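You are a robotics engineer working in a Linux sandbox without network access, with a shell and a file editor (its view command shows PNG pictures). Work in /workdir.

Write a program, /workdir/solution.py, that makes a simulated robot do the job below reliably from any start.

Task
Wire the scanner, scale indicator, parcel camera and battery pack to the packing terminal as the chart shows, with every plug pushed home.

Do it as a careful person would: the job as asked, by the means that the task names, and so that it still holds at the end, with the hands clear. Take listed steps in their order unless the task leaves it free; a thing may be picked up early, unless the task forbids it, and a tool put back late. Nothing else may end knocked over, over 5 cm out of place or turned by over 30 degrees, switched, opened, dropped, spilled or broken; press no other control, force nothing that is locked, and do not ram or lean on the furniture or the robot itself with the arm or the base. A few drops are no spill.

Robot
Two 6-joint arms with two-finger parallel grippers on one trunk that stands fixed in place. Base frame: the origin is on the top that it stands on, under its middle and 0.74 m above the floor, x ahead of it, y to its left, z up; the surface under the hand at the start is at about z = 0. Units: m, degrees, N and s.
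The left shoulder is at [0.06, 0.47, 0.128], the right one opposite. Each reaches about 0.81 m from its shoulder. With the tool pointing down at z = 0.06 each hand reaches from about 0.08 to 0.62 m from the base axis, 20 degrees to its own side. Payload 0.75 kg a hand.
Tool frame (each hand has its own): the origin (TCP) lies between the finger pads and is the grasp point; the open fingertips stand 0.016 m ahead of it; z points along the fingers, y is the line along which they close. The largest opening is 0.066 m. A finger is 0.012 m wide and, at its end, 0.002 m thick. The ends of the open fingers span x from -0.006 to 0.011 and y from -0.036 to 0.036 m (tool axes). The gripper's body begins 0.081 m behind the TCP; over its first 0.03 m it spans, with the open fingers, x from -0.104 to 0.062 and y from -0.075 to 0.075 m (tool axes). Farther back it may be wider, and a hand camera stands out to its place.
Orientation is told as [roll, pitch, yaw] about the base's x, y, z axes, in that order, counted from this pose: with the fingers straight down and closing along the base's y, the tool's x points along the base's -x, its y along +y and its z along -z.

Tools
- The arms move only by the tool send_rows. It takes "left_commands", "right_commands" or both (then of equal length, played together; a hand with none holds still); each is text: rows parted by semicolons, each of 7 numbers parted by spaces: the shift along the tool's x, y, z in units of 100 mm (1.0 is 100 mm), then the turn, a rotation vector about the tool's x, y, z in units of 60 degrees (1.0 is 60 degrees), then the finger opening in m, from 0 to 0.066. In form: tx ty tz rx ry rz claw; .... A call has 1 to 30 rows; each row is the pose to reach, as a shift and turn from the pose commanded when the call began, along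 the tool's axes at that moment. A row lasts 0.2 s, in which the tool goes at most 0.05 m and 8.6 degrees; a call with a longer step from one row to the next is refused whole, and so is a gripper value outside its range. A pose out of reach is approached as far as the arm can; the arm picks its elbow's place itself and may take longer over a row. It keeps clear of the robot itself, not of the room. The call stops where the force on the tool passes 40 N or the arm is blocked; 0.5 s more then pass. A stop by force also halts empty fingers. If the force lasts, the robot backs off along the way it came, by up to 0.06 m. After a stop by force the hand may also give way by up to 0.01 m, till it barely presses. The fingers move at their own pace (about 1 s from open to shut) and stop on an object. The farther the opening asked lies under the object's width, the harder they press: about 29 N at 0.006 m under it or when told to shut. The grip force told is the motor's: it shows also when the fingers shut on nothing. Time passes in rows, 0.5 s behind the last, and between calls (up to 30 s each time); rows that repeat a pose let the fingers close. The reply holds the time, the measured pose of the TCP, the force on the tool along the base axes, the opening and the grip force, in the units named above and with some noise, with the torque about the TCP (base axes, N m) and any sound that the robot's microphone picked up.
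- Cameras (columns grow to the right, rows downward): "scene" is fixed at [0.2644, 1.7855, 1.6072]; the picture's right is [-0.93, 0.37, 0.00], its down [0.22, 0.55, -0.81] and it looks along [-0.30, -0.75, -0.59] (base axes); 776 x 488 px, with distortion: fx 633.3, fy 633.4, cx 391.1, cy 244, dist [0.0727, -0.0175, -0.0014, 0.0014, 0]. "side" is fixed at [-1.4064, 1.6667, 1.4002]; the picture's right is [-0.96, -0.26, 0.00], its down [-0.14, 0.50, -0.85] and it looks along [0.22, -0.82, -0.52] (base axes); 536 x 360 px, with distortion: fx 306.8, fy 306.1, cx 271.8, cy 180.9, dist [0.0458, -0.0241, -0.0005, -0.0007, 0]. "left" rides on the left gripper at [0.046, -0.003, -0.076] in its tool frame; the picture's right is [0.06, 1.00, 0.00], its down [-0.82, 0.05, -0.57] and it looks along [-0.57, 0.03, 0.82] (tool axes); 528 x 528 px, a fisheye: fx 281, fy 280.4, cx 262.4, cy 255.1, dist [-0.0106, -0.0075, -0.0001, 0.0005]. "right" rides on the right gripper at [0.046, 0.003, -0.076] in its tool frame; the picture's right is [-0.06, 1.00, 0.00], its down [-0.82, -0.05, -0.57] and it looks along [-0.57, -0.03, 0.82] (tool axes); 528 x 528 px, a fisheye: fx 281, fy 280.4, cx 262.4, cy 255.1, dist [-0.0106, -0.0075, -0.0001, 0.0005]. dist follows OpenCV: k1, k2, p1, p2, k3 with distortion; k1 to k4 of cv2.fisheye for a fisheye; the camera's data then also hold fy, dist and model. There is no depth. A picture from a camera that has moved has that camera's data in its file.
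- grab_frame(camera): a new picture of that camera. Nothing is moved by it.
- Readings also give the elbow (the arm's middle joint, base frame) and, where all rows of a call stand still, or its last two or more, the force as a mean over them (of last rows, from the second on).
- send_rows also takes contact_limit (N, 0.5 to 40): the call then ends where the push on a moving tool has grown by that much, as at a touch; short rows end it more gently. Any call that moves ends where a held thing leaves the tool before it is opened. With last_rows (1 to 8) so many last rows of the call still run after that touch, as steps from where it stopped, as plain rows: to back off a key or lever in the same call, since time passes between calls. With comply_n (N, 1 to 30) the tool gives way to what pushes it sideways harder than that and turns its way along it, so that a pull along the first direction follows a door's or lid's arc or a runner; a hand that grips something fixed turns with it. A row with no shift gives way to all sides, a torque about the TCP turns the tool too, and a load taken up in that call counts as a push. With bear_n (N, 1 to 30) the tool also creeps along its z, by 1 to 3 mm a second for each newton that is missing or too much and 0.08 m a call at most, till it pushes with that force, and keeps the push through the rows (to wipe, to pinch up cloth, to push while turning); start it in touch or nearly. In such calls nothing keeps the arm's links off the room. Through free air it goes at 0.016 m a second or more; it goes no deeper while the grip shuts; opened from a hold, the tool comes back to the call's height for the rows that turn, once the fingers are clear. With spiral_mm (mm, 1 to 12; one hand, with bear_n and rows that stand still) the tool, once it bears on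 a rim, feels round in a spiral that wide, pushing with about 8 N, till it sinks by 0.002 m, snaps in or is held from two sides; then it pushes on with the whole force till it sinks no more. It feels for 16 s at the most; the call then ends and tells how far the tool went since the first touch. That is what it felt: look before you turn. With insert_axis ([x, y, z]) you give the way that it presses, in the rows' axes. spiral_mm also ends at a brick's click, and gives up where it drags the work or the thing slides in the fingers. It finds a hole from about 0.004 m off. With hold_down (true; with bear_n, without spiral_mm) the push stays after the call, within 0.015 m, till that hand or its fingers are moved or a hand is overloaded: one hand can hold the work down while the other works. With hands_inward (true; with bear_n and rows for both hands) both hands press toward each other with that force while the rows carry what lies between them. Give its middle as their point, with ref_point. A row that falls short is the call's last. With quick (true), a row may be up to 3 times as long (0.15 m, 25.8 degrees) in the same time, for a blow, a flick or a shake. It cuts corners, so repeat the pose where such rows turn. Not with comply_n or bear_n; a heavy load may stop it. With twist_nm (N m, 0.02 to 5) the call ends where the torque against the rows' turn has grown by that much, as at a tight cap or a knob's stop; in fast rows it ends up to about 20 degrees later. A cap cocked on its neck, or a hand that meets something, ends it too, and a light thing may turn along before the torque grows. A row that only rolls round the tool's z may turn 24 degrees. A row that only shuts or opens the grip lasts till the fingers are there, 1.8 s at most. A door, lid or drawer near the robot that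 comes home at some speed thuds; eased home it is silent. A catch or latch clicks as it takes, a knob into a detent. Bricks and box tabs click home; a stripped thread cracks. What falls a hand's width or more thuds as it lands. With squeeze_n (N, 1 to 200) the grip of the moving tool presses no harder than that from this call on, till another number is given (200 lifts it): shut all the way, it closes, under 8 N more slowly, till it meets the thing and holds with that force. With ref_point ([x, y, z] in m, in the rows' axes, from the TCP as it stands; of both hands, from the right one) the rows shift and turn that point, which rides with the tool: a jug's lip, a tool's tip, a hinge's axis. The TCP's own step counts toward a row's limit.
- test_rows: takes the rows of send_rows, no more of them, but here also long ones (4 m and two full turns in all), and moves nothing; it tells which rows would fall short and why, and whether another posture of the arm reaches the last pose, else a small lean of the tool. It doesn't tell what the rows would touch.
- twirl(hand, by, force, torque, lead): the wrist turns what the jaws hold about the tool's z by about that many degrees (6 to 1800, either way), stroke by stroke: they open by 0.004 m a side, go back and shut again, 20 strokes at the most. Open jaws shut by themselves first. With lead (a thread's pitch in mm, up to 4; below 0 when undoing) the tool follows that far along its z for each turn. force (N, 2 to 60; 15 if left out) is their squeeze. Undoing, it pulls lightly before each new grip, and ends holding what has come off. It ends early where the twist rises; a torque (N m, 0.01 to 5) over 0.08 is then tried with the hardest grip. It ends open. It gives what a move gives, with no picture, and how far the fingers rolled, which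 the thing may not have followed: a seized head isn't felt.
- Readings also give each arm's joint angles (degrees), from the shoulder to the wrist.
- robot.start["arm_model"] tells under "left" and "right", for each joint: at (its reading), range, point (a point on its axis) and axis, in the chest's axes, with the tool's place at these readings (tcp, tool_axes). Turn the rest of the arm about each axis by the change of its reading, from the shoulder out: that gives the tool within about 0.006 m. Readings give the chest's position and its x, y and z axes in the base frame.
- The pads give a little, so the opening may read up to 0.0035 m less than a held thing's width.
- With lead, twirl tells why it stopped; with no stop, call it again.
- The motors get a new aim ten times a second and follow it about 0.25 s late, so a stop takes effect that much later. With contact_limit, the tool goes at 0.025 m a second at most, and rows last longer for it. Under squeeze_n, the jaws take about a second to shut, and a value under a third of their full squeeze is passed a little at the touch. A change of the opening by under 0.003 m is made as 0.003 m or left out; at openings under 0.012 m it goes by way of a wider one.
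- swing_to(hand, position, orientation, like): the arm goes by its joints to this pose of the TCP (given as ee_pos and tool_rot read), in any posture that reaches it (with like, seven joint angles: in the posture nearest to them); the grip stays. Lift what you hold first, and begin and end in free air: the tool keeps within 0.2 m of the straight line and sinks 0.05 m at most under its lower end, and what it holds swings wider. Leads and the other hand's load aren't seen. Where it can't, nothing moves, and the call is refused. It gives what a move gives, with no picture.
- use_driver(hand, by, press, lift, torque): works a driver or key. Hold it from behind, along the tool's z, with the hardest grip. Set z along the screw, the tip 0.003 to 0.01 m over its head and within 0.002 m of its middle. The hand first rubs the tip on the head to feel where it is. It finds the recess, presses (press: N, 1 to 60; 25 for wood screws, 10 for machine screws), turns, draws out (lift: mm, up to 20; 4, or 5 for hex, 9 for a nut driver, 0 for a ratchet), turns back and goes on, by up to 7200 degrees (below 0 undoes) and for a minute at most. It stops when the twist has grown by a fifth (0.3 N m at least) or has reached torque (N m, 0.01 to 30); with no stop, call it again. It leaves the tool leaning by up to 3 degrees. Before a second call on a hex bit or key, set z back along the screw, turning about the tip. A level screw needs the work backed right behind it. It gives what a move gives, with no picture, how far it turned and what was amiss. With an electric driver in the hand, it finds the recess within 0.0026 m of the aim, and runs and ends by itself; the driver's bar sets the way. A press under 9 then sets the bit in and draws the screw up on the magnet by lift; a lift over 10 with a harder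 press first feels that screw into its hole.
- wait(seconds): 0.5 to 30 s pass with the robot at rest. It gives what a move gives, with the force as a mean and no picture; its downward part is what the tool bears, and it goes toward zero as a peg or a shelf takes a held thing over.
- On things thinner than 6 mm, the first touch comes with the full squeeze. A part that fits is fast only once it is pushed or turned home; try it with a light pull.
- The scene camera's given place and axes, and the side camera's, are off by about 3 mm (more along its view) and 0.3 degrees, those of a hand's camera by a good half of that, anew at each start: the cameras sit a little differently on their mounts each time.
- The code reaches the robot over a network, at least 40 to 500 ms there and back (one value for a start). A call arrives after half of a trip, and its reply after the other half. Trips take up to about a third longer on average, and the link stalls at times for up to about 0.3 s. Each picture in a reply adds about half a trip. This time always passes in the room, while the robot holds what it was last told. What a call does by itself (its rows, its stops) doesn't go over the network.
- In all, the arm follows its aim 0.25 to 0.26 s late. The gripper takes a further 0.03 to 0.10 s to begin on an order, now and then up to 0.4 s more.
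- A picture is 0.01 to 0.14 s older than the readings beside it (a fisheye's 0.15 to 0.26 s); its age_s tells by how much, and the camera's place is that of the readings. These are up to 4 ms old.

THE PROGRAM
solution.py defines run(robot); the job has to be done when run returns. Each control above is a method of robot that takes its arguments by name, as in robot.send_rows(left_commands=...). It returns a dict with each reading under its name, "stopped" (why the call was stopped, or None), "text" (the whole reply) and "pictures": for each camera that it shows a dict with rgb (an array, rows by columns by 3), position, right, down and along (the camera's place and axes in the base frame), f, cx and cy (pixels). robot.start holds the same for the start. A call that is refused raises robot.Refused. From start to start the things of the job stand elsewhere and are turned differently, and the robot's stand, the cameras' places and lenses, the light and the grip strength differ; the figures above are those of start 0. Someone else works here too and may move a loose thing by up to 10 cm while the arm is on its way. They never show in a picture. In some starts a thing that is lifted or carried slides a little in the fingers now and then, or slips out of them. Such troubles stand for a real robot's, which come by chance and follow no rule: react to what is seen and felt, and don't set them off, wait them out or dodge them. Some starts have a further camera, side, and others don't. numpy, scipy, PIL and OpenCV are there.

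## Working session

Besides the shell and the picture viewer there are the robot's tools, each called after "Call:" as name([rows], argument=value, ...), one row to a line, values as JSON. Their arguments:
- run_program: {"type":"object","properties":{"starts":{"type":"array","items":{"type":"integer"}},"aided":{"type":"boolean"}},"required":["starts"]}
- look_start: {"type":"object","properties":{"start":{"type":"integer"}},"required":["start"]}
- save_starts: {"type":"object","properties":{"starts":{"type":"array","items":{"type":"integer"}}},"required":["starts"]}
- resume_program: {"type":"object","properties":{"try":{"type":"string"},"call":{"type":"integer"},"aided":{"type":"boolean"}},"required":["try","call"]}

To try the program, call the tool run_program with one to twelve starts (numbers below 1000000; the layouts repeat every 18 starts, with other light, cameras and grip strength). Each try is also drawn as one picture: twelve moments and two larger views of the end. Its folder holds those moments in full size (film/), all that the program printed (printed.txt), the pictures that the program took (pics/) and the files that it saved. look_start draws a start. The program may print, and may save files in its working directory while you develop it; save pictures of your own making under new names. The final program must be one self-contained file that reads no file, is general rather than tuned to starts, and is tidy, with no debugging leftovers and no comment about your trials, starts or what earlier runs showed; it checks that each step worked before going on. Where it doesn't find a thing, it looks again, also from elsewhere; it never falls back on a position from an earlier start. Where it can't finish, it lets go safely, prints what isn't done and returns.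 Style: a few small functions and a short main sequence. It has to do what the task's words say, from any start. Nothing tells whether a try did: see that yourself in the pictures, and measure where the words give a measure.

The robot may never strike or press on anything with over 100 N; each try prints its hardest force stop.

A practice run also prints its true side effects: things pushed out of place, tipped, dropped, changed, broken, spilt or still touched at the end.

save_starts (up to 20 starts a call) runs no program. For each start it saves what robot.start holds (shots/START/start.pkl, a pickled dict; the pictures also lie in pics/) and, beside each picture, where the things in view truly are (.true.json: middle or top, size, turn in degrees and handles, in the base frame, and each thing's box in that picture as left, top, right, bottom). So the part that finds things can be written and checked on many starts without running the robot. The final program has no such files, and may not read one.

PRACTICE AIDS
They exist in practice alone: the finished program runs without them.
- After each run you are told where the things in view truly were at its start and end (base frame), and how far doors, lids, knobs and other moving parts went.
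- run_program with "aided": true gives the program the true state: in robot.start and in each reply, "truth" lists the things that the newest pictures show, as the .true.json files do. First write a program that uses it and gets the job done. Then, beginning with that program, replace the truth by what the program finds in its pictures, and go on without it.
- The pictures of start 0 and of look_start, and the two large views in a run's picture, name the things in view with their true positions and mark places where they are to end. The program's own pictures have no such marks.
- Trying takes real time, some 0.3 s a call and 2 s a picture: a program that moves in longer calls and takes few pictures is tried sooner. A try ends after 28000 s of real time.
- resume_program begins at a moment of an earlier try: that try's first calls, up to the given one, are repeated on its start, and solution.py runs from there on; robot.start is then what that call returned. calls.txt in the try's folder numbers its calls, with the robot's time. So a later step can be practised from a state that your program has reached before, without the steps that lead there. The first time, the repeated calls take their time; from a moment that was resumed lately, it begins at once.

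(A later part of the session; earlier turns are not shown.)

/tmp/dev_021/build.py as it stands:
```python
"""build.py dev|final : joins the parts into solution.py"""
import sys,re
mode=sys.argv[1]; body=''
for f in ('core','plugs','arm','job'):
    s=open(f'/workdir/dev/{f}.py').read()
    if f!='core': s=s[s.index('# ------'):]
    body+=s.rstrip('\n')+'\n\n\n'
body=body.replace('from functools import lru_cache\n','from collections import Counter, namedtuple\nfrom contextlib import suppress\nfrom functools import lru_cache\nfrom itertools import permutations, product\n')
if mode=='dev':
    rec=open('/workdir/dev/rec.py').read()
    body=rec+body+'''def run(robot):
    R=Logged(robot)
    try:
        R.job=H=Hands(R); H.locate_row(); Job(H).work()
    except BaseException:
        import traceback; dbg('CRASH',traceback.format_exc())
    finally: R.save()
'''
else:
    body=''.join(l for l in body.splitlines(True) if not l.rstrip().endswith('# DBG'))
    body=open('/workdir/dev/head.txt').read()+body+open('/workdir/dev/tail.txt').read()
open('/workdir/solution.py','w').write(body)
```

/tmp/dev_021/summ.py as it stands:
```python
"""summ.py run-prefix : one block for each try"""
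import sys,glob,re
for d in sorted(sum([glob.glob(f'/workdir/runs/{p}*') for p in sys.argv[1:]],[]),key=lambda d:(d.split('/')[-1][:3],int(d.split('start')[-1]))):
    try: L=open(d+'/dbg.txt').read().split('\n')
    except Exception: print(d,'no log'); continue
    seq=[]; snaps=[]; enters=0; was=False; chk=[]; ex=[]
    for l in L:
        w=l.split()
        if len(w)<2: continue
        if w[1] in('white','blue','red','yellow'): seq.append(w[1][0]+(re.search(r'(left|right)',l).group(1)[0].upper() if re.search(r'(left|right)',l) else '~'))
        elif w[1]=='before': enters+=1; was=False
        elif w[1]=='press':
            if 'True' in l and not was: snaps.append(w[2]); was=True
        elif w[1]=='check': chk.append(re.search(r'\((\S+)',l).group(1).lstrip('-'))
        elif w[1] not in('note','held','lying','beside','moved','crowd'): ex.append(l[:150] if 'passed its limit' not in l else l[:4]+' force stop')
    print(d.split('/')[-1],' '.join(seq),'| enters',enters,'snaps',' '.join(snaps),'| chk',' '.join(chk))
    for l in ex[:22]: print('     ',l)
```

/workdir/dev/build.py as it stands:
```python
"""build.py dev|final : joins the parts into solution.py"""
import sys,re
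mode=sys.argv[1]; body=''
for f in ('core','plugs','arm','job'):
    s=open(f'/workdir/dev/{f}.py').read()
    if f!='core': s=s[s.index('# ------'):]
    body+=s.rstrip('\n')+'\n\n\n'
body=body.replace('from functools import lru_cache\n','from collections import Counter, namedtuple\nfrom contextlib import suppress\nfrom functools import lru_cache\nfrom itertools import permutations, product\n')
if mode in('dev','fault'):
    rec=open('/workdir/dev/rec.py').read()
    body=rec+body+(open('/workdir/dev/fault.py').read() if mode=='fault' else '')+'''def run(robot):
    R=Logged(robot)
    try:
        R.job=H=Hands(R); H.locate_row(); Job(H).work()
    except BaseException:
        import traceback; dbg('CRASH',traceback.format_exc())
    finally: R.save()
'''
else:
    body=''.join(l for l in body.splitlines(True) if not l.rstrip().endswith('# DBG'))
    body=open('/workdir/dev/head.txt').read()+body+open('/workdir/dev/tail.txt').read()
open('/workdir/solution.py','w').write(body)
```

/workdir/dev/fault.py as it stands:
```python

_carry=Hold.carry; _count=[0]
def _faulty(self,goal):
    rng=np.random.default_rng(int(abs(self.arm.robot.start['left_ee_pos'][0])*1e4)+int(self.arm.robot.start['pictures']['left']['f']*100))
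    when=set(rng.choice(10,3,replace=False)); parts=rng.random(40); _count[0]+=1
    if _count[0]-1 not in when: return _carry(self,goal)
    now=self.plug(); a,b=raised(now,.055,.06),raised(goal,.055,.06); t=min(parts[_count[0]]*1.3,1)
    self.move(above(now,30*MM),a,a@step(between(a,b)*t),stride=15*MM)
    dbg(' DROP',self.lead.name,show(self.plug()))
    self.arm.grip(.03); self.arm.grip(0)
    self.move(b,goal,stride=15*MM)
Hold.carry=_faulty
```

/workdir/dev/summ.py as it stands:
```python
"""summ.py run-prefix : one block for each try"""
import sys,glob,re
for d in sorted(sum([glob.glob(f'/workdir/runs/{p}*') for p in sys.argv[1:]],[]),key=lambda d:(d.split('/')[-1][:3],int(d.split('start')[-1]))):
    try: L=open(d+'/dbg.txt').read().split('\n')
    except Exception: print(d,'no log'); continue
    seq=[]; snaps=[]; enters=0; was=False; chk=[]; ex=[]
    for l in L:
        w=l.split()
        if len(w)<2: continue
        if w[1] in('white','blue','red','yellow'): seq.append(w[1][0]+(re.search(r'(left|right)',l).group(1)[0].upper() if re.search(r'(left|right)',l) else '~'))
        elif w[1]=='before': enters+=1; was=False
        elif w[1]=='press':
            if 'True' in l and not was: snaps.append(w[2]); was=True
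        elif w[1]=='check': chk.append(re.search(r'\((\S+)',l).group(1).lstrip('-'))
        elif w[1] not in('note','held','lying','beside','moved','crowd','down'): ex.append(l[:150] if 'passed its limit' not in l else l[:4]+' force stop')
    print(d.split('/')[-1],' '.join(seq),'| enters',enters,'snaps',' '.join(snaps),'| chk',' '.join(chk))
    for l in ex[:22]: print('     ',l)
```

Call:
run_program(starts=[113,115,116,123,124,121])

```text
start 113: the program ran to its end; ended at 484 s after 343 calls; force stops 1, the hardest at 40 N; side effects: none; picture: runs/025_start113/film.png
truly, at the start (base frame, m): yellow lead middle [0.299, 0.444, 0.003]; yellow plug middle [0.417, 0.463, 0.006], turned -102.0 degrees; yellow plug middle [0.399, 0.379, 0.006], turned -102.0 degrees; white lead middle [0.243, 0.109, 0.004]; white plug middle [0.348, 0.175, 0.006], turned -83.0 degrees; white plug middle [0.362, 0.081, 0.006], turned -78.0 degrees; blue lead middle [0.319, 0.058, 0.003]; blue plug middle [0.409, 0.131, 0.007], turned -79.0 degrees; blue plug middle [0.446, 0.051, 0.007], turned -72.0 degrees; red lead middle [0.294, -0.118, 0.003]; red plug middle [0.399, -0.061, 0.007], turned -83.0 degrees; red plug middle [0.41, -0.146, 0.007], turned -83.0 degrees; ink carton middle [0.358, -0.45, 0.025], turned -90.0 degrees; green ink bottle middle [0.431, -0.59, 0.04], turned -110.0 degrees; blue ink bottle middle [0.357, -0.59, 0.04], turned -110.0 degrees; green ink bottle middle [0.283, -0.59, 0.04], turned -90.0 degrees
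truly, at the end (base frame, m): yellow lead middle [0.362, 0.315, 0.021]; yellow plug middle [0.457, 0.435, 0.032], turned -90.0 degrees; yellow plug middle [0.457, 0.195, 0.032], turned -90.0 degrees; white lead middle [0.348, 0.291, 0.015]; white plug middle [0.46, 0.335, 0.032], turned -90.0 degrees; white plug middle [0.46, 0.245, 0.032], turned -90.0 degrees; blue lead middle [0.348, 0.049, 0.015]; blue plug middle [0.459, 0.095, 0.032], turned -90.0 degrees; blue plug middle [0.459, 0.005, 0.032], turned -90.0 degrees; red lead middle [0.362, 0.026, 0.02]; red plug middle [0.458, 0.145, 0.032], turned -90.0 degrees; red plug middle [0.458, -0.095, 0.032], turned -90.0 degrees; ink carton middle [0.358, -0.45, 0.025], turned -90.0 degrees; long divider strip middle [0.292, -0.25, 0.033], turned -90.0 degrees; long divider strip middle [0.336, -0.25, 0.033], turned -90.0 degrees; short divider strip middle [0.38, -0.25, 0.033], turned -90.0 degrees

start 115: the program ran to its end; ended at 490 s after 338 calls; force stops 0; side effects: none; picture: runs/025_start115/film.png
truly, at the start (base frame, m): yellow lead middle [0.316, 0.368, 0.003]; yellow plug middle [0.435, 0.37, 0.006], turned -110.0 degrees; yellow plug middle [0.405, 0.289, 0.006], turned -110.0 degrees; white lead middle [0.249, 0.156, 0.003]; white plug middle [0.363, 0.199, 0.006], turned -90.0 degrees; white plug middle [0.362, 0.113, 0.006], turned -90.0 degrees; blue lead middle [0.274, 0.051, 0.003]; blue plug middle [0.395, 0.05, 0.007], turned -111.0 degrees; blue plug middle [0.364, -0.03, 0.007], turned -111.0 degrees; red lead middle [0.347, -0.251, 0.003]; red plug middle [0.443, -0.185, 0.007], turned -73.0 degrees; red plug middle [0.468, -0.267, 0.007], turned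 -73.0 degrees; long divider strip middle [0.292, -0.35, 0.033], turned -90.0 degrees; long divider strip middle [0.336, -0.35, 0.033], turned -90.0 degrees; short divider strip middle [0.38, -0.35, 0.033], turned -90.0 degrees; strip stand middle [0.358, -0.35, 0.011], turned -90.0 degrees
truly, at the end (base frame, m): yellow lead middle [0.362, 0.216, 0.021]; yellow plug middle [0.457, 0.335, 0.032], turned -90.0 degrees; yellow plug middle [0.457, 0.095, 0.032], turned -90.0 degrees; white lead middle [0.348, 0.191, 0.015]; white plug middle [0.46, 0.235, 0.032], turned -90.0 degrees; white plug middle [0.46, 0.145, 0.032], turned -90.0 degrees; blue lead middle [0.348, -0.051, 0.015]; blue plug middle [0.459, -0.005, 0.032], turned -90.0 degrees; blue plug middle [0.46, -0.095, 0.032], turned -90.0 degrees; red lead middle [0.362, -0.072, 0.021]; red plug middle [0.458, 0.045, 0.032], turned -90.0 degrees; red plug middle [0.458, -0.195, 0.032], turned -90.0 degrees; long divider strip middle [0.292, -0.35, 0.033], turned -90.0 degrees; long divider strip middle [0.336, -0.35, 0.033], turned -90.0 degrees; short divider strip middle [0.38, -0.35, 0.033], turned -90.0 degrees; strip stand middle [0.358, -0.35, 0.011], turned -90.0 degrees

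start 116: the program ran to its end; ended at 432 s after 315 calls; force stops 1, the hardest at 40 N; side effects: none; picture: runs/025_start116/film.png
truly, at the start (base frame, m): yellow lead middle [0.31, 0.241, 0.003]; yellow plug middle [0.396, 0.324, 0.006], turned -67.0 degrees; yellow plug middle [0.43, 0.245, 0.006], turned -67.0 degrees; white lead middle [0.24, 0.113, 0.003]; white plug middle [0.353, 0.156, 0.006], turned -90.0 degrees; white plug middle [0.353, 0.07, 0.006], turned -90.0 degrees; blue lead middle [0.302, 0.006, 0.003]; blue plug middle [0.421, 0.025, 0.007], turned -102.0 degrees; blue plug middle [0.404, -0.06, 0.007], turned -102.0 degrees; red lead middle [0.323, -0.193, 0.003]; red plug middle [0.411, -0.112, 0.007], turned -69.0 degrees; red plug middle [0.442, -0.192, 0.007], turned -69.0 degrees; long divider strip middle [0.292, -0.35, 0.033], turned -90.0 degrees; long divider strip middle [0.336, -0.35, 0.033], turned -90.0 degrees; short divider strip middle [0.38, -0.35, 0.033], turned -90.0 degrees; strip stand middle [0.358, -0.35, 0.011], turned -90.0 degrees
truly, at the end (base frame, m): yellow lead middle [0.362, 0.215, 0.021]; yellow plug middle [0.457, 0.335, 0.032], turned -90.0 degrees; yellow plug middle [0.457, 0.095, 0.032], turned -90.0 degrees; white lead middle [0.348, 0.191, 0.015]; white plug middle [0.46, 0.235, 0.032], turned -90.0 degrees; white plug middle [0.46, 0.145, 0.032], turned -90.0 degrees; blue lead middle [0.348, -0.051, 0.015]; blue plug middle [0.459, -0.005, 0.032], turned -90.0 degrees; blue plug middle [0.459, -0.095, 0.032], turned -90.0 degrees; red lead middle [0.362, -0.075, 0.021]; red plug middle [0.458, 0.045, 0.032], turned -90.0 degrees; red plug middle [0.458,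 -0.195, 0.032], turned -90.0 degrees; long divider strip middle [0.292, -0.35, 0.033], turned -90.0 degrees; long divider strip middle [0.336, -0.35, 0.033], turned -90.0 degrees; short divider strip middle [0.38, -0.35, 0.033], turned -90.0 degrees; strip stand middle [0.358, -0.35, 0.011], turned -90.0 degrees

start 123: the program ran to its end; ended at 502 s after 345 calls; force stops 0; side effects: none; picture: runs/025_start123/film.png
truly, at the start (base frame, m): yellow lead middle [0.185, 0.168, 0.003]; yellow plug middle [0.282, 0.238, 0.006], turned -75.0 degrees; yellow plug middle [0.304, 0.155, 0.006], turned -75.0 degrees; white lead middle [0.304, 0.12, 0.004]; white plug middle [0.418, 0.158, 0.006], turned -92.0 degrees; white plug middle [0.415, 0.072, 0.006], turned -92.0 degrees; blue lead middle [0.296, 0.074, 0.003]; blue plug middle [0.409, 0.118, 0.007], turned -90.0 degrees; blue plug middle [0.409, 0.032, 0.007], turned -90.0 degrees; red lead middle [0.283, -0.05, 0.003]; red plug middle [0.395, -0.009, 0.007], turned -91.0 degrees; red plug middle [0.394, -0.095, 0.007], turned -91.0 degrees; long divider strip middle [0.292, -0.35, 0.033], turned -90.0 degrees; long divider strip middle [0.336, -0.35, 0.033], turned -90.0 degrees; wiring chart middle [0.693, 0.08, 0.165], turned -88.0 degrees; short divider strip middle [0.38, -0.35, 0.033], turned -90.0 degrees
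truly, at the end (base frame, m): yellow lead middle [0.363, 0.215, 0.02]; yellow plug middle [0.457, 0.335, 0.032], turned -90.0 degrees; yellow plug middle [0.457, 0.095, 0.032], turned -90.0 degrees; white lead middle [0.349, 0.19, 0.014]; white plug middle [0.46, 0.235, 0.032], turned -90.0 degrees; white plug middle [0.46, 0.145, 0.032], turned -90.0 degrees; blue lead middle [0.348, -0.047, 0.015]; blue plug middle [0.459, -0.005, 0.032], turned -90.0 degrees; blue plug middle [0.459, -0.095, 0.032], turned -90.0 degrees; red lead middle [0.364, -0.072, 0.016]; red plug middle [0.458, 0.045, 0.032], turned -90.0 degrees; red plug middle [0.458, -0.195, 0.032], turned -90.0 degrees; long divider strip middle [0.292, -0.35, 0.033], turned -90.0 degrees; long divider strip middle [0.336, -0.35, 0.033], turned -90.0 degrees; short divider strip middle [0.38, -0.35, 0.033], turned -90.0 degrees; strip stand middle [0.358, -0.35, 0.011], turned -90.0 degrees

start 124: the program ran to its end; ended at 576 s after 405 calls; force stops 1, the hardest at 40 N; side effects: none; picture: runs/025_start124/film.png
truly, at the start (base frame, m): yellow lead middle [0.191, 0.234, 0.003]; yellow plug middle [0.287, 0.304, 0.006], turned -75.0 degrees; yellow plug middle [0.309, 0.221, 0.006], turned -75.0 degrees; white lead middle [0.307, 0.097, 0.004]; white plug middle [0.383, 0.192, 0.006], turned -59.0 degrees; white plug middle [0.427, 0.118, 0.006], turned -59.0 degrees; blue lead middle [0.295, 0.039, 0.003]; blue plug middle [0.412, 0.067, 0.007], turned -98.0 degrees; blue plug middle [0.402, -0.019, 0.007], turned -97.0 degrees; red lead middle [0.322, -0.149, 0.003]; red plug middle [0.411, -0.069, 0.007], turned -69.0 degrees; red plug middle [0.441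, -0.149, 0.007], turned -69.0 degrees; wiring chart middle [0.679, 0.105, 0.165], turned -93.0 degrees; long divider strip middle [0.336, -0.35, 0.033], turned -90.0 degrees; short divider strip middle [0.38, -0.35, 0.033], turned -90.0 degrees; long divider strip middle [0.292, -0.35, 0.033], turned -90.0 degrees
truly, at the end (base frame, m): yellow lead middle [0.362, 0.215, 0.021]; yellow plug middle [0.457, 0.335, 0.032], turned -90.0 degrees; yellow plug middle [0.457, 0.095, 0.032], turned -90.0 degrees; white lead middle [0.348, 0.191, 0.015]; white plug middle [0.46, 0.235, 0.032], turned -90.0 degrees; white plug middle [0.46, 0.145, 0.032], turned -90.0 degrees; blue lead middle [0.349, -0.05, 0.011]; blue plug middle [0.459, -0.005, 0.032], turned -91.0 degrees; blue plug middle [0.459, -0.095, 0.032], turned -90.0 degrees; red lead middle [0.363, -0.075, 0.019]; red plug middle [0.458, 0.045, 0.032], turned -90.0 degrees; red plug middle [0.458, -0.195, 0.032], turned -90.0 degrees; long divider strip middle [0.292, -0.35, 0.033], turned -90.0 degrees; long divider strip middle [0.336, -0.35, 0.033], turned -90.0 degrees; short divider strip middle [0.38, -0.35, 0.033], turned -90.0 degrees; strip stand middle [0.358, -0.35, 0.011], turned -90.0 degrees

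start 121: the program ran to its end; ended at 401 s after 311 calls; force stops 0; side effects: none; picture: runs/025_start121/film.png
truly, at the start (base frame, m): yellow lead middle [0.29, 0.309, 0.003]; yellow plug middle [0.399, 0.356, 0.006], turned -88.0 degrees; yellow plug middle [0.402, 0.27, 0.006], turned -88.0 degrees; white lead middle [0.274, 0.191, 0.003]; white plug middle [0.394, 0.211, 0.006], turned -101.0 degrees; white plug middle [0.378, 0.127, 0.006], turned -101.0 degrees; blue lead middle [0.295, 0.043, 0.003]; blue plug middle [0.414, 0.069, 0.007], turned -98.0 degrees; blue plug middle [0.401, -0.016, 0.007], turned -98.0 degrees; red lead middle [0.292, -0.19, 0.003]; red plug middle [0.363, -0.094, 0.007], turned -58.0 degrees; red plug middle [0.409, -0.167, 0.007], turned -58.0 degrees; wiring chart middle [0.665, 0.057, 0.165], turned -88.0 degrees; long divider strip middle [0.336, -0.35, 0.033], turned -90.0 degrees; short divider strip middle [0.38, -0.35, 0.033], turned -90.0 degrees; long divider strip middle [0.292, -0.35, 0.033], turned -90.0 degrees
truly, at the end (base frame, m): yellow lead middle [0.362, 0.215, 0.02]; yellow plug middle [0.457, 0.335, 0.032], turned -90.0 degrees; yellow plug middle [0.457, 0.095, 0.032], turned -90.0 degrees; white lead middle [0.348, 0.191, 0.015]; white plug middle [0.46, 0.235, 0.032], turned -90.0 degrees; white plug middle [0.46, 0.145, 0.032], turned -90.0 degrees; blue lead middle [0.348, -0.051, 0.015]; blue plug middle [0.459, -0.005, 0.032], turned -90.0 degrees; blue plug middle [0.459, -0.095, 0.032], turned -90.0 degrees; red lead middle [0.362, -0.074, 0.02]; red plug middle [0.458, 0.045, 0.032], turned -90.0 degrees; red plug middle [0.458, -0.195, 0.032], turned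 -90.0 degrees; long divider strip middle [0.292, -0.35, 0.033], turned -90.0 degrees; long divider strip middle [0.336, -0.35, 0.033], turned -90.0 degrees; short divider strip middle [0.38, -0.35, 0.033], turned -90.0 degrees; strip stand middle [0.358, -0.35, 0.011], turned -90.0 degrees
```

```bash
cd /workdir && python dev/summ.py 025 && cat runs/025_start*/printed.txt
```

```text
025_start113 yL rL r~ rR bL wL wL bL rL yL | enters 10 snaps 21 24 21 24 21 18 18 21 | chk 15.1 14.4 15.0 15.2 14.9 15.3 15.2 14.6
      59  aside -85,-217@0 0.13 
      79  tug red -63,-316@7 -230,-320@-27 -235,-179@-27 -102,-285@-39 right 30 
      88   pinched -230,-320@-30 (-229.4 -319.7 2.9 | 0 -30 -30) 0.0019 [-1.8 -4.2  9.6] 
      136  draws back 
      182  force stop
      196  rides white [(0.035, white)] 
      343 END 8 {} 
025_start115 yL rR r~ rR wL rR bR bR wL yL rR | enters 8 snaps 21 24 21 15 15 15 15 21 | chk 14.9 14.4 15.0 14.7 14.6 15.1 15.1 14.7
      61  aside -85,-217@0 0.0 
      82  tug red -5,-336@8 -200,-282@45 -294,-130@45 -66,-292@-35 right 15 
      91   pinched -199,-283@42 (-199.7 -281.3 0.9 | -0 -15 43) 0.0027 [-0.6 -1.4  8. ] 
      164  aside -85,-217@0 0.0 
      338 END 8 {} 
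025_start116 yL rR rR bR yL wL wL bR rR yL | enters 8 snaps 18 18 21 18 24 24 12 15 | chk 14.7 14.6 14.8 14.6 15.0 15.4 15.2 14.8
      85  aside -85,-217@0 0.0 
      122  force stop
      135  aside -85,217@0 0.0 
      315 END 8 {} 
025_start121 yL rR rR bR yL wL wL bL rR yL | enters 8 snaps 21 15 15 15 21 18 18 21 | chk 14.7 14.6 15.1 14.9 14.8 15.3 15.1 15.2
      85  aside -85,-217@0 0.0 
      133  aside -85,217@0 0.1 
      311 END 8 {} 
025_start123 yL rR bR wL rL wL bL yL wL yL rR | enters 8 snaps 18 21 18 21 18 18 18 18 | chk 15.0 14.8 15.5 14.9 14.9 15.3 15.2 14.7
      26  unclear yellow (-190.7 168.5 6.0 | 0 0 15) 0.5675675675675675 
      155  aside -85,-217@0 0.0 
      177  rides blue [(0.038, white)] 
      179  aside -85,117@0 0.0 
      225  aside -85,217@0 0.0 
      345 END 8 {} 
025_start124 yL rR rR bR yL wL bL w~ wL yL rR | enters 8 snaps 18 18 18 18 24 15 26 18 | chk 15.0 14.8 16.0 14.9 15.2 15.5 15.3 14.6
      88  aside -85,-217@0 0.0 
      108  rides blue [(0.106, blue), (0.106, blue)] 
      140  aside -85,217@0 0.0 
      186  rides white [(0.043, blue), (0.051, blue), (0.112, white)] 
      272  tug white -22,-112@-61 -42,-90@-41 -126,-100@-41 -96,-103@-7 left 30 
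      289   pinched -47,-96@-41 (-42.3 -96.9 8.4 | -0 -31 -41) 0.0023 [-2.   2.6  9.2] 
      374  force stop
      405 END 8 {} 
```

View /workdir/runs/025_start124/film.png

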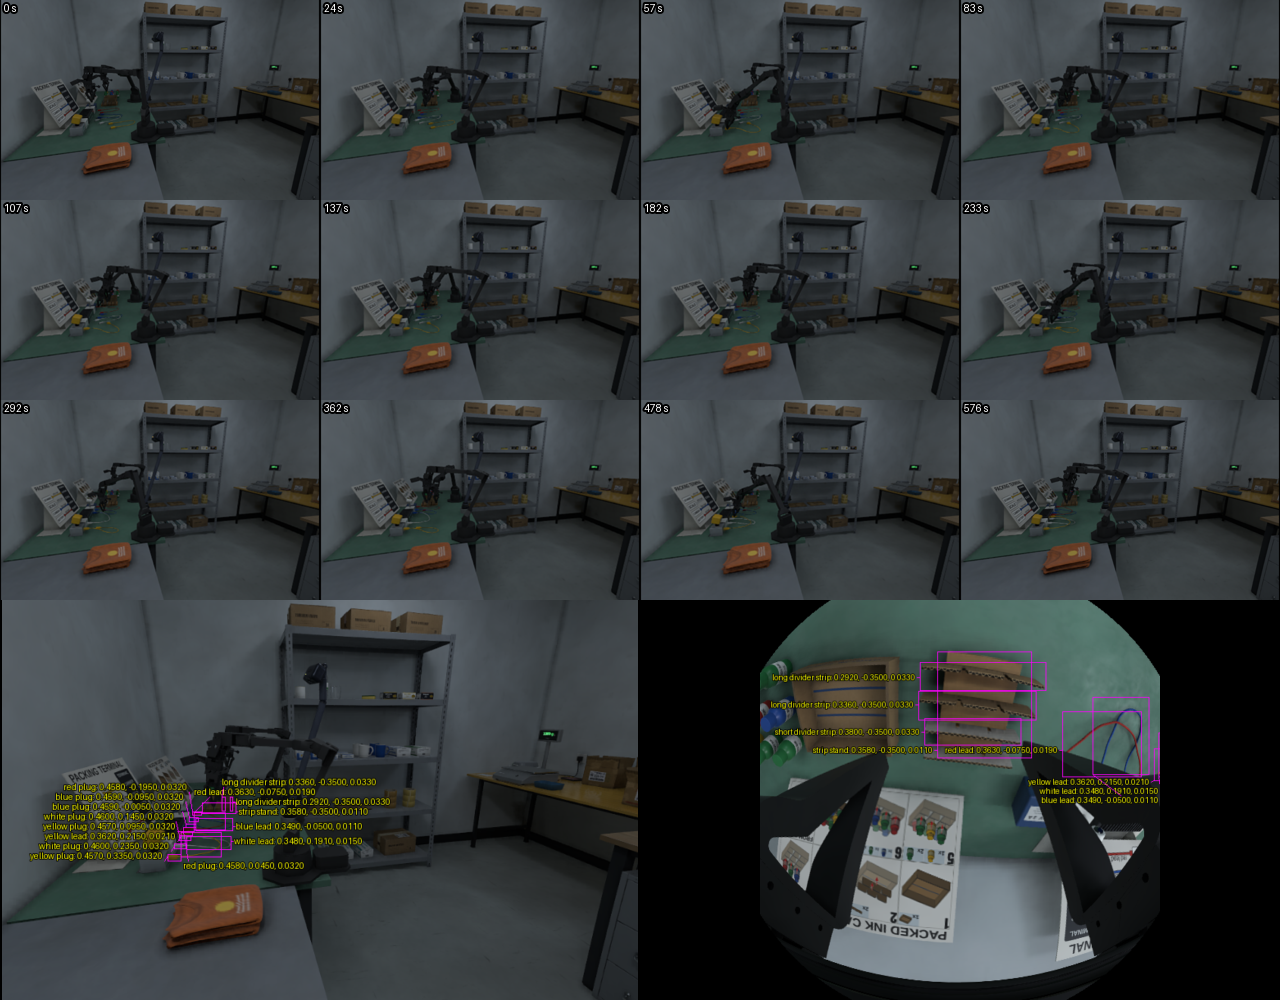

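```bash
cd /workdir && python dev/build.py final && python -c "import solution" && grep -n "DBG\|dbg\|open(\|pickle\|truth" solution.py; md5sum solution.py; grep -v note runs/025_start113/dbg.txt | awk '$1>=150 && $1<=196' | cut -c1-150
```

```text
f25e1391625375efd58accceaca0d026  solution.py
150   press 21 13.7 [-27.6  13.6  -2.9] True 
152   held (0.7 -0.3 -1.5 | 0 -30 -0) 0.83 plug (-14.1 -164.9 31.6 | -1 -1 0) 0.0168 
158 white (-126.9 4.6 6.0 | 0 0 7) 0.165 False (left, 22) 
160   crowd 0.0 [0.0, 0.0, 0.0, 0.0, 0.0] 
162   lying (-127.5 4.7 7.1 | 0 1 7) 1.0 
165   down [-0.5 -0.5 -1.3] [ 4.2 -6.6 -3.3] 
167   held (-0.4 -0.0 -3.2 | -0 -23 -0) 0.97 plug (-127.6 4.6 7.4 | 0 1 7) 0.0108 
169   held (-0.5 -0.1 -3.0 | -0 -23 -0) 0.97 plug (-44.0 164.6 32.0 | 0 -0 -0) 0.0108 
171   held (-0.4 -0.0 -3.0 | 0 -23 -0) 0.94 plug (-38.1 163.7 32.3 | -0 0 0) 0.0108 
172   before (-31.4 165.1 32.0 | 0 0 0) 
174   press 3 2.1 [-9.9  2.1  0.8] False 
175   press 6 3.3 [-10.6   1.8   1. ] False 
176   press 9 4.0 [-15.3   0.8   0.5] False 
177   press 12 6.9 [-12.    0.8  -1.8] False 
178   press 15 8.1 [-22.    1.7   0. ] False 
179   press 18 9.3 [-25.8   3.6   0.1] False 
180   press 21 9.8 [-26.5   2.1  -2.6] False 
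181   press 24 13.4 [-25.    1.8  -3.1] True 
182    !! send_rows None stopped in row 4 (left hand): the force on the tool passed its limit at 40 N (the readings are from after the stop); the comm
184   held (-0.3 -0.1 -3.0 | -0 -23 -0) 1.0 plug (-15.6 164.7 32.2 | -1 -0 0) 0.0108 
185   press 3 13.4 [-13.4   2.1  -4.1] True 
186   press 6 13.4 [-14.6   4.3  -2.7] True 
187   press 9 13.5 [-18.8   2.3  -4.8] True 
188   press 12 13.5 [-19.9   3.   -1.8] True 
190   held (-0.3 -0.1 -3.0 | -0 -23 -0) 0.97 plug (-15.6 164.6 32.5 | -1 0 0) 0.0108 
196  rides white [(0.035, white)] 
196 white (-104.0 -74.8 6.0 | 0 0 -52) 0.075 False (left, 22) 
```

Call:
run_program(starts=[180,181,182,183,184,185,186,187,188])

```text
start 180: the program ran to its end; ended at 438 s after 337 calls; force stops 1, the hardest at 40 N; side effects: none; picture: runs/026_start180/film.png
truly, at the start (base frame, m): yellow lead middle [0.276, 0.386, 0.003]; yellow plug middle [0.394, 0.37, 0.006], turned -119.0 degrees; yellow plug middle [0.353, 0.295, 0.006], turned -119.0 degrees; white lead middle [0.219, 0.161, 0.003]; white plug middle [0.33, 0.21, 0.006], turned -87.0 degrees; white plug middle [0.335, 0.124, 0.006], turned -87.0 degrees; blue lead middle [0.193, 0.053, 0.003]; blue plug middle [0.314, 0.042, 0.007], turned -116.0 degrees; blue plug middle [0.276, -0.036, 0.007], turned -116.0 degrees; red lead middle [0.211, -0.229, 0.003]; red plug middle [0.277, -0.129, 0.007], turned -55.0 degrees; red plug middle [0.327, -0.2, 0.007], turned -55.0 degrees; long divider strip middle [0.286, -0.35, 0.033], turned -90.0 degrees; long divider strip middle [0.242, -0.35, 0.033], turned -90.0 degrees; short divider strip middle [0.33, -0.35, 0.033], turned -90.0 degrees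; wiring chart middle [0.633, 0.001, 0.165], turned -88.0 degrees
truly, at the end (base frame, m): yellow lead middle [0.312, 0.215, 0.02]; yellow plug middle [0.407, 0.335, 0.032], turned -89.0 degrees; yellow plug middle [0.407, 0.095, 0.032], turned -90.0 degrees; white lead middle [0.298, 0.191, 0.015]; white plug middle [0.41, 0.235, 0.032], turned -90.0 degrees; white plug middle [0.41, 0.145, 0.032], turned -90.0 degrees; blue lead middle [0.298, -0.051, 0.015]; blue plug middle [0.409, -0.005, 0.032], turned -90.0 degrees; blue plug middle [0.41, -0.095, 0.032], turned -90.0 degrees; red lead middle [0.313, -0.074, 0.02]; red plug middle [0.408, 0.045, 0.032], turned -90.0 degrees; red plug middle [0.408, -0.195, 0.032], turned -90.0 degrees; long divider strip middle [0.286, -0.35, 0.033], turned -90.0 degrees; short divider strip middle [0.33, -0.35, 0.033], turned -90.0 degrees; long divider strip middle [0.242, -0.35, 0.033], turned -90.0 degrees; short divider strip middle [0.374, -0.35, 0.033], turned -90.0 degrees
All four leads are wired, with every plug home.

start 181: the program ran to its end; ended at 557 s after 363 calls; force stops 0; side effects: none; picture: runs/026_start181/film.png
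truly, at the start (base frame, m): yellow lead middle [0.246, 0.325, 0.003]; yellow plug middle [0.365, 0.313, 0.006], turned -117.0 degrees; yellow plug middle [0.326, 0.237, 0.006], turned -117.0 degrees; white lead middle [0.272, 0.052, 0.004]; white plug middle [0.34, 0.154, 0.006], turned -56.0 degrees; white plug middle [0.388, 0.082, 0.006], turned -53.0 degrees; blue lead middle [0.32, -0.004, 0.003]; blue plug middle [0.439, 0.021, 0.007], turned -99.0 degrees; blue plug middle [0.425, -0.064, 0.007], turned -99.0 degrees; red lead middle [0.24, -0.189, 0.003]; red plug middle [0.346, -0.133, 0.007], turned -84.0 degrees; red plug middle [0.356, -0.218, 0.007], turned -84.0 degrees; long divider strip middle [0.336, -0.35, 0.033], turned -90.0 degrees; short divider strip middle [0.38, -0.35, 0.033], turned -90.0 degrees; long divider strip middle [0.292, -0.35, 0.033], turned -90.0 degrees; short divider strip middle [0.424, -0.35, 0.033], turned -90.0 degrees
truly, at the end (base frame, m): yellow lead middle [0.362, 0.215, 0.02]; yellow plug middle [0.457, 0.335, 0.032], turned -89.0 degrees; yellow plug middle [0.457, 0.095, 0.032], turned -90.0 degrees; white lead middle [0.348, 0.191, 0.015]; white plug middle [0.46, 0.235, 0.032], turned -90.0 degrees; white plug middle [0.46, 0.145, 0.032], turned -90.0 degrees; blue lead middle [0.348, -0.051, 0.015]; blue plug middle [0.459, -0.005, 0.032], turned -90.0 degrees; blue plug middle [0.459, -0.095, 0.032], turned -90.0 degrees; red lead middle [0.362, -0.074, 0.02]; red plug middle [0.458, 0.045, 0.032], turned -90.0 degrees; red plug middle [0.457, -0.195, 0.032], turned -90.0 degrees; long divider strip middle [0.292, -0.35, 0.033], turned -90.0 degrees; long divider strip middle [0.336, -0.35, 0.033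], turned -90.0 degrees; short divider strip middle [0.38, -0.35, 0.033], turned -90.0 degrees; strip stand middle [0.358, -0.35, 0.011], turned -90.0 degrees
Trying anew: the white plug isn't where it was
Trying anew: the white plug isn't where it was
All four leads are wired, with every plug home.

start 182: the program ran to its end; ended at 395 s after 306 calls; force stops 2, the hardest at 40 N; side effects: none; picture: runs/026_start182/film.png
truly, at the start (base frame, m): yellow lead middle [0.278, 0.344, 0.003]; yellow plug middle [0.397, 0.357, 0.006], turned -105.0 degrees; yellow plug middle [0.375, 0.274, 0.006], turned -105.0 degrees; white lead middle [0.306, 0.121, 0.003]; white plug middle [0.413, 0.179, 0.006], turned -82.0 degrees; white plug middle [0.425, 0.094, 0.006], turned -82.0 degrees; blue lead middle [0.268, -0.012, 0.003]; blue plug middle [0.383, 0.029, 0.007], turned -92.0 degrees; blue plug middle [0.38, -0.057, 0.007], turned -91.0 degrees; red lead middle [0.268, -0.073, 0.004]; red plug middle [0.374, -0.019, 0.007], turned -86.0 degrees; red plug middle [0.383, -0.104, 0.007], turned -84.0 degrees; long divider strip middle [0.292, -0.35, 0.033], turned -90.0 degrees; long divider strip middle [0.336, -0.35, 0.033], turned -90.0 degrees; short divider strip middle [0.38, -0.35, 0.033], turned -90.0 degrees; strip stand middle [0.358, -0.35, 0.011], turned -90.0 degrees
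truly, at the end (base frame, m): yellow lead middle [0.362, 0.216, 0.02]; yellow plug middle [0.457, 0.335, 0.032], turned -90.0 degrees; yellow plug middle [0.457, 0.095, 0.032], turned -90.0 degrees; white lead middle [0.348, 0.191, 0.015]; white plug middle [0.46, 0.235, 0.032], turned -90.0 degrees; white plug middle [0.46, 0.145, 0.032], turned -90.0 degrees; blue lead middle [0.348, -0.051, 0.015]; blue plug middle [0.459, -0.005, 0.032], turned -90.0 degrees; blue plug middle [0.459, -0.095, 0.032], turned -90.0 degrees; red lead middle [0.362, -0.074, 0.02]; red plug middle [0.458, 0.045, 0.032], turned -90.0 degrees; red plug middle [0.458, -0.195, 0.032], turned -90.0 degrees; long divider strip middle [0.292, -0.35, 0.033], turned -90.0 degrees; long divider strip middle [0.336, -0.35, 0.033], turned -90.0 degrees; short divider strip middle [0.38, -0.35, 0.033], turned -90.0 degrees; strip stand middle [0.358, -0.35, 0.011], turned -90.0 degrees
All four leads are wired, with every plug home.

start 183: the program ran to its end; ended at 416 s after 318 calls; force stops 2, the hardest at 40 N; side effects: none; picture: runs/026_start183/film.png
truly, at the start (base frame, m): yellow lead middle [0.28, 0.267, 0.003]; yellow plug middle [0.374, 0.34, 0.006], turned -73.0 degrees; yellow plug middle [0.399, 0.259, 0.006], turned -74.0 degrees; white lead middle [0.269, 0.22, 0.005]; white plug middle [0.391, 0.194, 0.006], turned -119.0 degrees; white plug middle [0.342, 0.129, 0.006], turned -118.0 degrees; blue lead middle [0.325, -0.013, 0.003]; blue plug middle [0.416, 0.067, 0.007], turned -70.0 degrees; blue plug middle [0.446, -0.014, 0.007], turned -70.0 degrees; red lead middle [0.231, -0.174, 0.003]; red plug middle [0.329, -0.105, 0.007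], turned -76.0 degrees; red plug middle [0.35, -0.189, 0.007], turned -76.0 degrees; long divider strip middle [0.336, -0.35, 0.033], turned -90.0 degrees; short divider strip middle [0.38, -0.35, 0.033], turned -90.0 degrees; long divider strip middle [0.292, -0.35, 0.033], turned -90.0 degrees; short divider strip middle [0.424, -0.35, 0.033], turned -90.0 degrees
truly, at the end (base frame, m): yellow lead middle [0.362, 0.216, 0.021]; yellow plug middle [0.457, 0.335, 0.032], turned -90.0 degrees; yellow plug middle [0.457, 0.095, 0.032], turned -90.0 degrees; white lead middle [0.348, 0.191, 0.015]; white plug middle [0.46, 0.235, 0.032], turned -90.0 degrees; white plug middle [0.46, 0.145, 0.032], turned -90.0 degrees; blue lead middle [0.348, -0.051, 0.016]; blue plug middle [0.459, -0.005, 0.033], turned -90.0 degrees; blue plug middle [0.46, -0.095, 0.032], turned -90.0 degrees; red lead middle [0.362, -0.074, 0.021]; red plug middle [0.458, 0.045, 0.032], turned -90.0 degrees; red plug middle [0.458, -0.195, 0.032], turned -90.0 degrees; long divider strip middle [0.292, -0.35, 0.033], turned -90.0 degrees; long divider strip middle [0.336, -0.35, 0.033], turned -90.0 degrees; short divider strip middle [0.38, -0.35, 0.033], turned -90.0 degrees; strip stand middle [0.358, -0.35, 0.011], turned -90.0 degrees
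All four leads are wired, with every plug home.

start 184: the program ran to its end; ended at 529 s after 315 calls; force stops 0; side effects: none; picture: runs/026_start184/film.png
truly, at the start (base frame, m): yellow lead middle [0.209, 0.226, 0.004]; yellow plug middle [0.329, 0.221, 0.006], turned -112.0 degrees; yellow plug middle [0.293, 0.143, 0.006], turned -114.0 degrees; white lead middle [0.317, 0.207, 0.003]; white plug middle [0.439, 0.205, 0.006], turned -111.0 degrees; white plug middle [0.408, 0.125, 0.006], turned -112.0 degrees; blue lead middle [0.24, 0.037, 0.003]; blue plug middle [0.361, 0.049, 0.007], turned -105.0 degrees; blue plug middle [0.338, -0.034, 0.007], turned -105.0 degrees; red lead middle [0.306, -0.08, 0.003]; red plug middle [0.427, -0.064, 0.007], turned -107.0 degrees; red plug middle [0.402, -0.147, 0.007], turned -107.0 degrees; long divider strip middle [0.292, -0.35, 0.033], turned -90.0 degrees; long divider strip middle [0.336, -0.35, 0.033], turned -90.0 degrees; short divider strip middle [0.38, -0.35, 0.033], turned -90.0 degrees; strip stand middle [0.358, -0.35, 0.011], turned -90.0 degrees
truly, at the end (base frame, m): yellow lead middle [0.362, 0.215, 0.02]; yellow plug middle [0.457, 0.335, 0.032], turned -90.0 degrees; yellow plug middle [0.457, 0.095, 0.032], turned -90.0 degrees; white lead middle [0.348, 0.191, 0.015]; white plug middle [0.46, 0.235, 0.032], turned -90.0 degrees; white plug middle [0.46, 0.145, 0.032], turned -90.0 degrees; blue lead middle [0.348, -0.051, 0.015]; blue plug middle [0.459, -0.005, 0.032], turned -90.0 degrees; blue plug middle [0.459, -0.095, 0.032], turned -90.0 degrees; red lead middle [0.362, -0.078, 0.02]; red plug middle [0.458, 0.045, 0.032], turned -90.0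 degrees; red plug middle [0.458, -0.195, 0.032], turned -90.0 degrees; long divider strip middle [0.292, -0.35, 0.033], turned -90.0 degrees; long divider strip middle [0.336, -0.35, 0.033], turned -90.0 degrees; short divider strip middle [0.38, -0.35, 0.033], turned -90.0 degrees; strip stand middle [0.358, -0.35, 0.011], turned -90.0 degrees
All four leads are wired, with every plug home.

start 185: the program ran to its end; ended at 537 s after 319 calls; force stops 0; side effects: none; picture: runs/026_start185/film.png
truly, at the start (base frame, m): yellow lead middle [0.299, 0.444, 0.003]; yellow plug middle [0.417, 0.463, 0.006], turned -102.0 degrees; yellow plug middle [0.399, 0.379, 0.006], turned -102.0 degrees; white lead middle [0.243, 0.109, 0.004]; white plug middle [0.348, 0.175, 0.006], turned -83.0 degrees; white plug middle [0.362, 0.081, 0.006], turned -78.0 degrees; blue lead middle [0.319, 0.058, 0.003]; blue plug middle [0.409, 0.131, 0.007], turned -79.0 degrees; blue plug middle [0.446, 0.051, 0.007], turned -72.0 degrees; red lead middle [0.294, -0.118, 0.003]; red plug middle [0.399, -0.061, 0.007], turned -83.0 degrees; red plug middle [0.41, -0.146, 0.007], turned -83.0 degrees; ink carton middle [0.358, -0.45, 0.025], turned -90.0 degrees; green ink bottle middle [0.431, -0.59, 0.04], turned -110.0 degrees; blue ink bottle middle [0.357, -0.59, 0.04], turned -110.0 degrees; green ink bottle middle [0.283, -0.59, 0.04], turned -90.0 degrees
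truly, at the end (base frame, m): yellow lead middle [0.362, 0.315, 0.02]; yellow plug middle [0.457, 0.435, 0.032], turned -90.0 degrees; yellow plug middle [0.457, 0.195, 0.032], turned -90.0 degrees; white lead middle [0.348, 0.291, 0.015]; white plug middle [0.46, 0.335, 0.032], turned -90.0 degrees; white plug middle [0.46, 0.245, 0.032], turned -90.0 degrees; blue lead middle [0.348, 0.049, 0.015]; blue plug middle [0.459, 0.095, 0.032], turned -90.0 degrees; blue plug middle [0.459, 0.005, 0.032], turned -90.0 degrees; red lead middle [0.362, 0.026, 0.02]; red plug middle [0.458, 0.145, 0.032], turned -90.0 degrees; red plug middle [0.458, -0.095, 0.032], turned -91.0 degrees; ink carton middle [0.358, -0.45, 0.025], turned -90.0 degrees; long divider strip middle [0.292, -0.25, 0.033], turned -90.0 degrees; long divider strip middle [0.336, -0.25, 0.033], turned -90.0 degrees; short divider strip middle [0.38, -0.25, 0.033], turned -90.0 degrees
All four leads are wired, with every plug home.

start 186: the program ran to its end; ended at 515 s after 357 calls; force stops 0; side effects: none; picture: runs/026_start186/film.png
truly, at the start (base frame, m): yellow lead middle [0.173, 0.263, 0.004]; yellow plug middle [0.29, 0.284, 0.006], turned -102.0 degrees; yellow plug middle [0.274, 0.199, 0.006], turned -101.0 degrees; white lead middle [0.288, 0.275, 0.003]; white plug middle [0.407, 0.255, 0.006], turned -120.0 degrees; white plug middle [0.364, 0.181, 0.006], turned -120.0 degrees; blue lead middle [0.317, 0.023, 0.003]; blue plug middle [0.394, 0.117, 0.007], turned -60.0 degrees; blue plug middle [0.436, 0.042, 0.007], turned -60.0 degrees; red lead middle [0.327, -0.125, 0.003]; red plug middle [0.395, -0.027, 0.007], turned -56.0 degrees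; red plug middle [0.443, -0.098, 0.007], turned -56.0 degrees; long divider strip middle [0.292, -0.3, 0.033], turned -90.0 degrees; long divider strip middle [0.336, -0.3, 0.033], turned -90.0 degrees; short divider strip middle [0.38, -0.3, 0.033], turned -90.0 degrees; strip stand middle [0.358, -0.3, 0.011], turned -90.0 degrees
truly, at the end (base frame, m): yellow lead middle [0.362, 0.265, 0.02]; yellow plug middle [0.457, 0.385, 0.032], turned -90.0 degrees; yellow plug middle [0.457, 0.145, 0.032], turned -90.0 degrees; white lead middle [0.348, 0.241, 0.015]; white plug middle [0.46, 0.285, 0.032], turned -90.0 degrees; white plug middle [0.46, 0.195, 0.032], turned -90.0 degrees; blue lead middle [0.348, -0.001, 0.015]; blue plug middle [0.459, 0.045, 0.032], turned -90.0 degrees; blue plug middle [0.459, -0.045, 0.032], turned -90.0 degrees; red lead middle [0.362, -0.024, 0.02]; red plug middle [0.458, 0.095, 0.032], turned -90.0 degrees; red plug middle [0.458, -0.145, 0.032], turned -90.0 degrees; long divider strip middle [0.292, -0.3, 0.033], turned -90.0 degrees; long divider strip middle [0.336, -0.3, 0.033], turned -90.0 degrees; short divider strip middle [0.38, -0.3, 0.033], turned -90.0 degrees; strip stand middle [0.358, -0.3, 0.011], turned -90.0 degrees
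All four leads are wired, with every plug home.

start 187: the program ran to its end; ended at 614 s after 339 calls; force stops 2, the hardest at 40 N; side effects: none; picture: runs/026_start187/film.png
truly, at the start (base frame, m): yellow lead middle [0.316, 0.368, 0.003]; yellow plug middle [0.436, 0.369, 0.006], turned -110.0 degrees; yellow plug middle [0.406, 0.289, 0.006], turned -110.0 degrees; white lead middle [0.249, 0.156, 0.003]; white plug middle [0.363, 0.199, 0.006], turned -90.0 degrees; white plug middle [0.362, 0.113, 0.006], turned -90.0 degrees; blue lead middle [0.274, 0.051, 0.003]; blue plug middle [0.395, 0.05, 0.007], turned -111.0 degrees; blue plug middle [0.364, -0.03, 0.007], turned -111.0 degrees; red lead middle [0.347, -0.251, 0.003]; red plug middle [0.443, -0.185, 0.007], turned -73.0 degrees; red plug middle [0.468, -0.267, 0.007], turned -73.0 degrees; wiring chart middle [0.668, 0.071, 0.165], turned -93.0 degrees; long divider strip middle [0.336, -0.35, 0.033], turned -90.0 degrees; short divider strip middle [0.38, -0.35, 0.033], turned -90.0 degrees; long divider strip middle [0.292, -0.35, 0.033], turned -90.0 degrees
truly, at the end (base frame, m): yellow lead middle [0.362, 0.215, 0.02]; yellow plug middle [0.457, 0.335, 0.032], turned -90.0 degrees; yellow plug middle [0.457, 0.095, 0.032], turned -90.0 degrees; white lead middle [0.348, 0.191, 0.015]; white plug middle [0.46, 0.235, 0.032], turned -90.0 degrees; white plug middle [0.46, 0.145, 0.032], turned -90.0 degrees; blue lead middle [0.348, -0.051, 0.015]; blue plug middle [0.459, -0.005, 0.032], turned -90.0 degrees; blue plug middle [0.459, -0.095, 0.032], turned -90.0 degrees; red lead middle [0.363, -0.072, 0.02]; red plug middle [0.458, 0.045, 0.032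], turned -90.0 degrees; red plug middle [0.458, -0.195, 0.032], turned -90.0 degrees; long divider strip middle [0.292, -0.35, 0.033], turned -90.0 degrees; long divider strip middle [0.336, -0.35, 0.033], turned -90.0 degrees; short divider strip middle [0.38, -0.35, 0.033], turned -90.0 degrees; strip stand middle [0.358, -0.35, 0.011], turned -90.0 degrees
All four leads are wired, with every plug home.

start 188: the program ran to its end; ended at 448 s after 331 calls; force stops 0; side effects: none; picture: runs/026_start188/film.png
truly, at the start (base frame, m): yellow lead middle [0.31, 0.242, 0.003]; yellow plug middle [0.396, 0.325, 0.006], turned -67.0 degrees; yellow plug middle [0.429, 0.245, 0.006], turned -67.0 degrees; white lead middle [0.24, 0.113, 0.003]; white plug middle [0.353, 0.157, 0.006], turned -90.0 degrees; white plug middle [0.353, 0.071, 0.006], turned -90.0 degrees; blue lead middle [0.302, 0.006, 0.003]; blue plug middle [0.421, 0.025, 0.007], turned -102.0 degrees; blue plug middle [0.404, -0.059, 0.007], turned -102.0 degrees; red lead middle [0.323, -0.193, 0.003]; red plug middle [0.411, -0.111, 0.007], turned -69.0 degrees; red plug middle [0.442, -0.192, 0.007], turned -69.0 degrees; long divider strip middle [0.292, -0.35, 0.033], turned -90.0 degrees; long divider strip middle [0.336, -0.35, 0.033], turned -90.0 degrees; short divider strip middle [0.38, -0.35, 0.033], turned -90.0 degrees; strip stand middle [0.358, -0.35, 0.011], turned -90.0 degrees
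truly, at the end (base frame, m): yellow lead middle [0.362, 0.216, 0.02]; yellow plug middle [0.457, 0.335, 0.032], turned -90.0 degrees; yellow plug middle [0.457, 0.095, 0.032], turned -90.0 degrees; white lead middle [0.348, 0.191, 0.015]; white plug middle [0.46, 0.235, 0.032], turned -90.0 degrees; white plug middle [0.46, 0.145, 0.032], turned -90.0 degrees; blue lead middle [0.348, -0.051, 0.015]; blue plug middle [0.459, -0.005, 0.032], turned -90.0 degrees; blue plug middle [0.46, -0.095, 0.032], turned -90.0 degrees; red lead middle [0.362, -0.074, 0.02]; red plug middle [0.458, 0.045, 0.032], turned -90.0 degrees; red plug middle [0.458, -0.195, 0.032], turned -90.0 degrees; long divider strip middle [0.292, -0.35, 0.033], turned -90.0 degrees; long divider strip middle [0.336, -0.35, 0.033], turned -90.0 degrees; short divider strip middle [0.38, -0.35, 0.033], turned -90.0 degrees; strip stand middle [0.358, -0.35, 0.011], turned -90.0 degrees
All four leads are wired, with every plug home.
```

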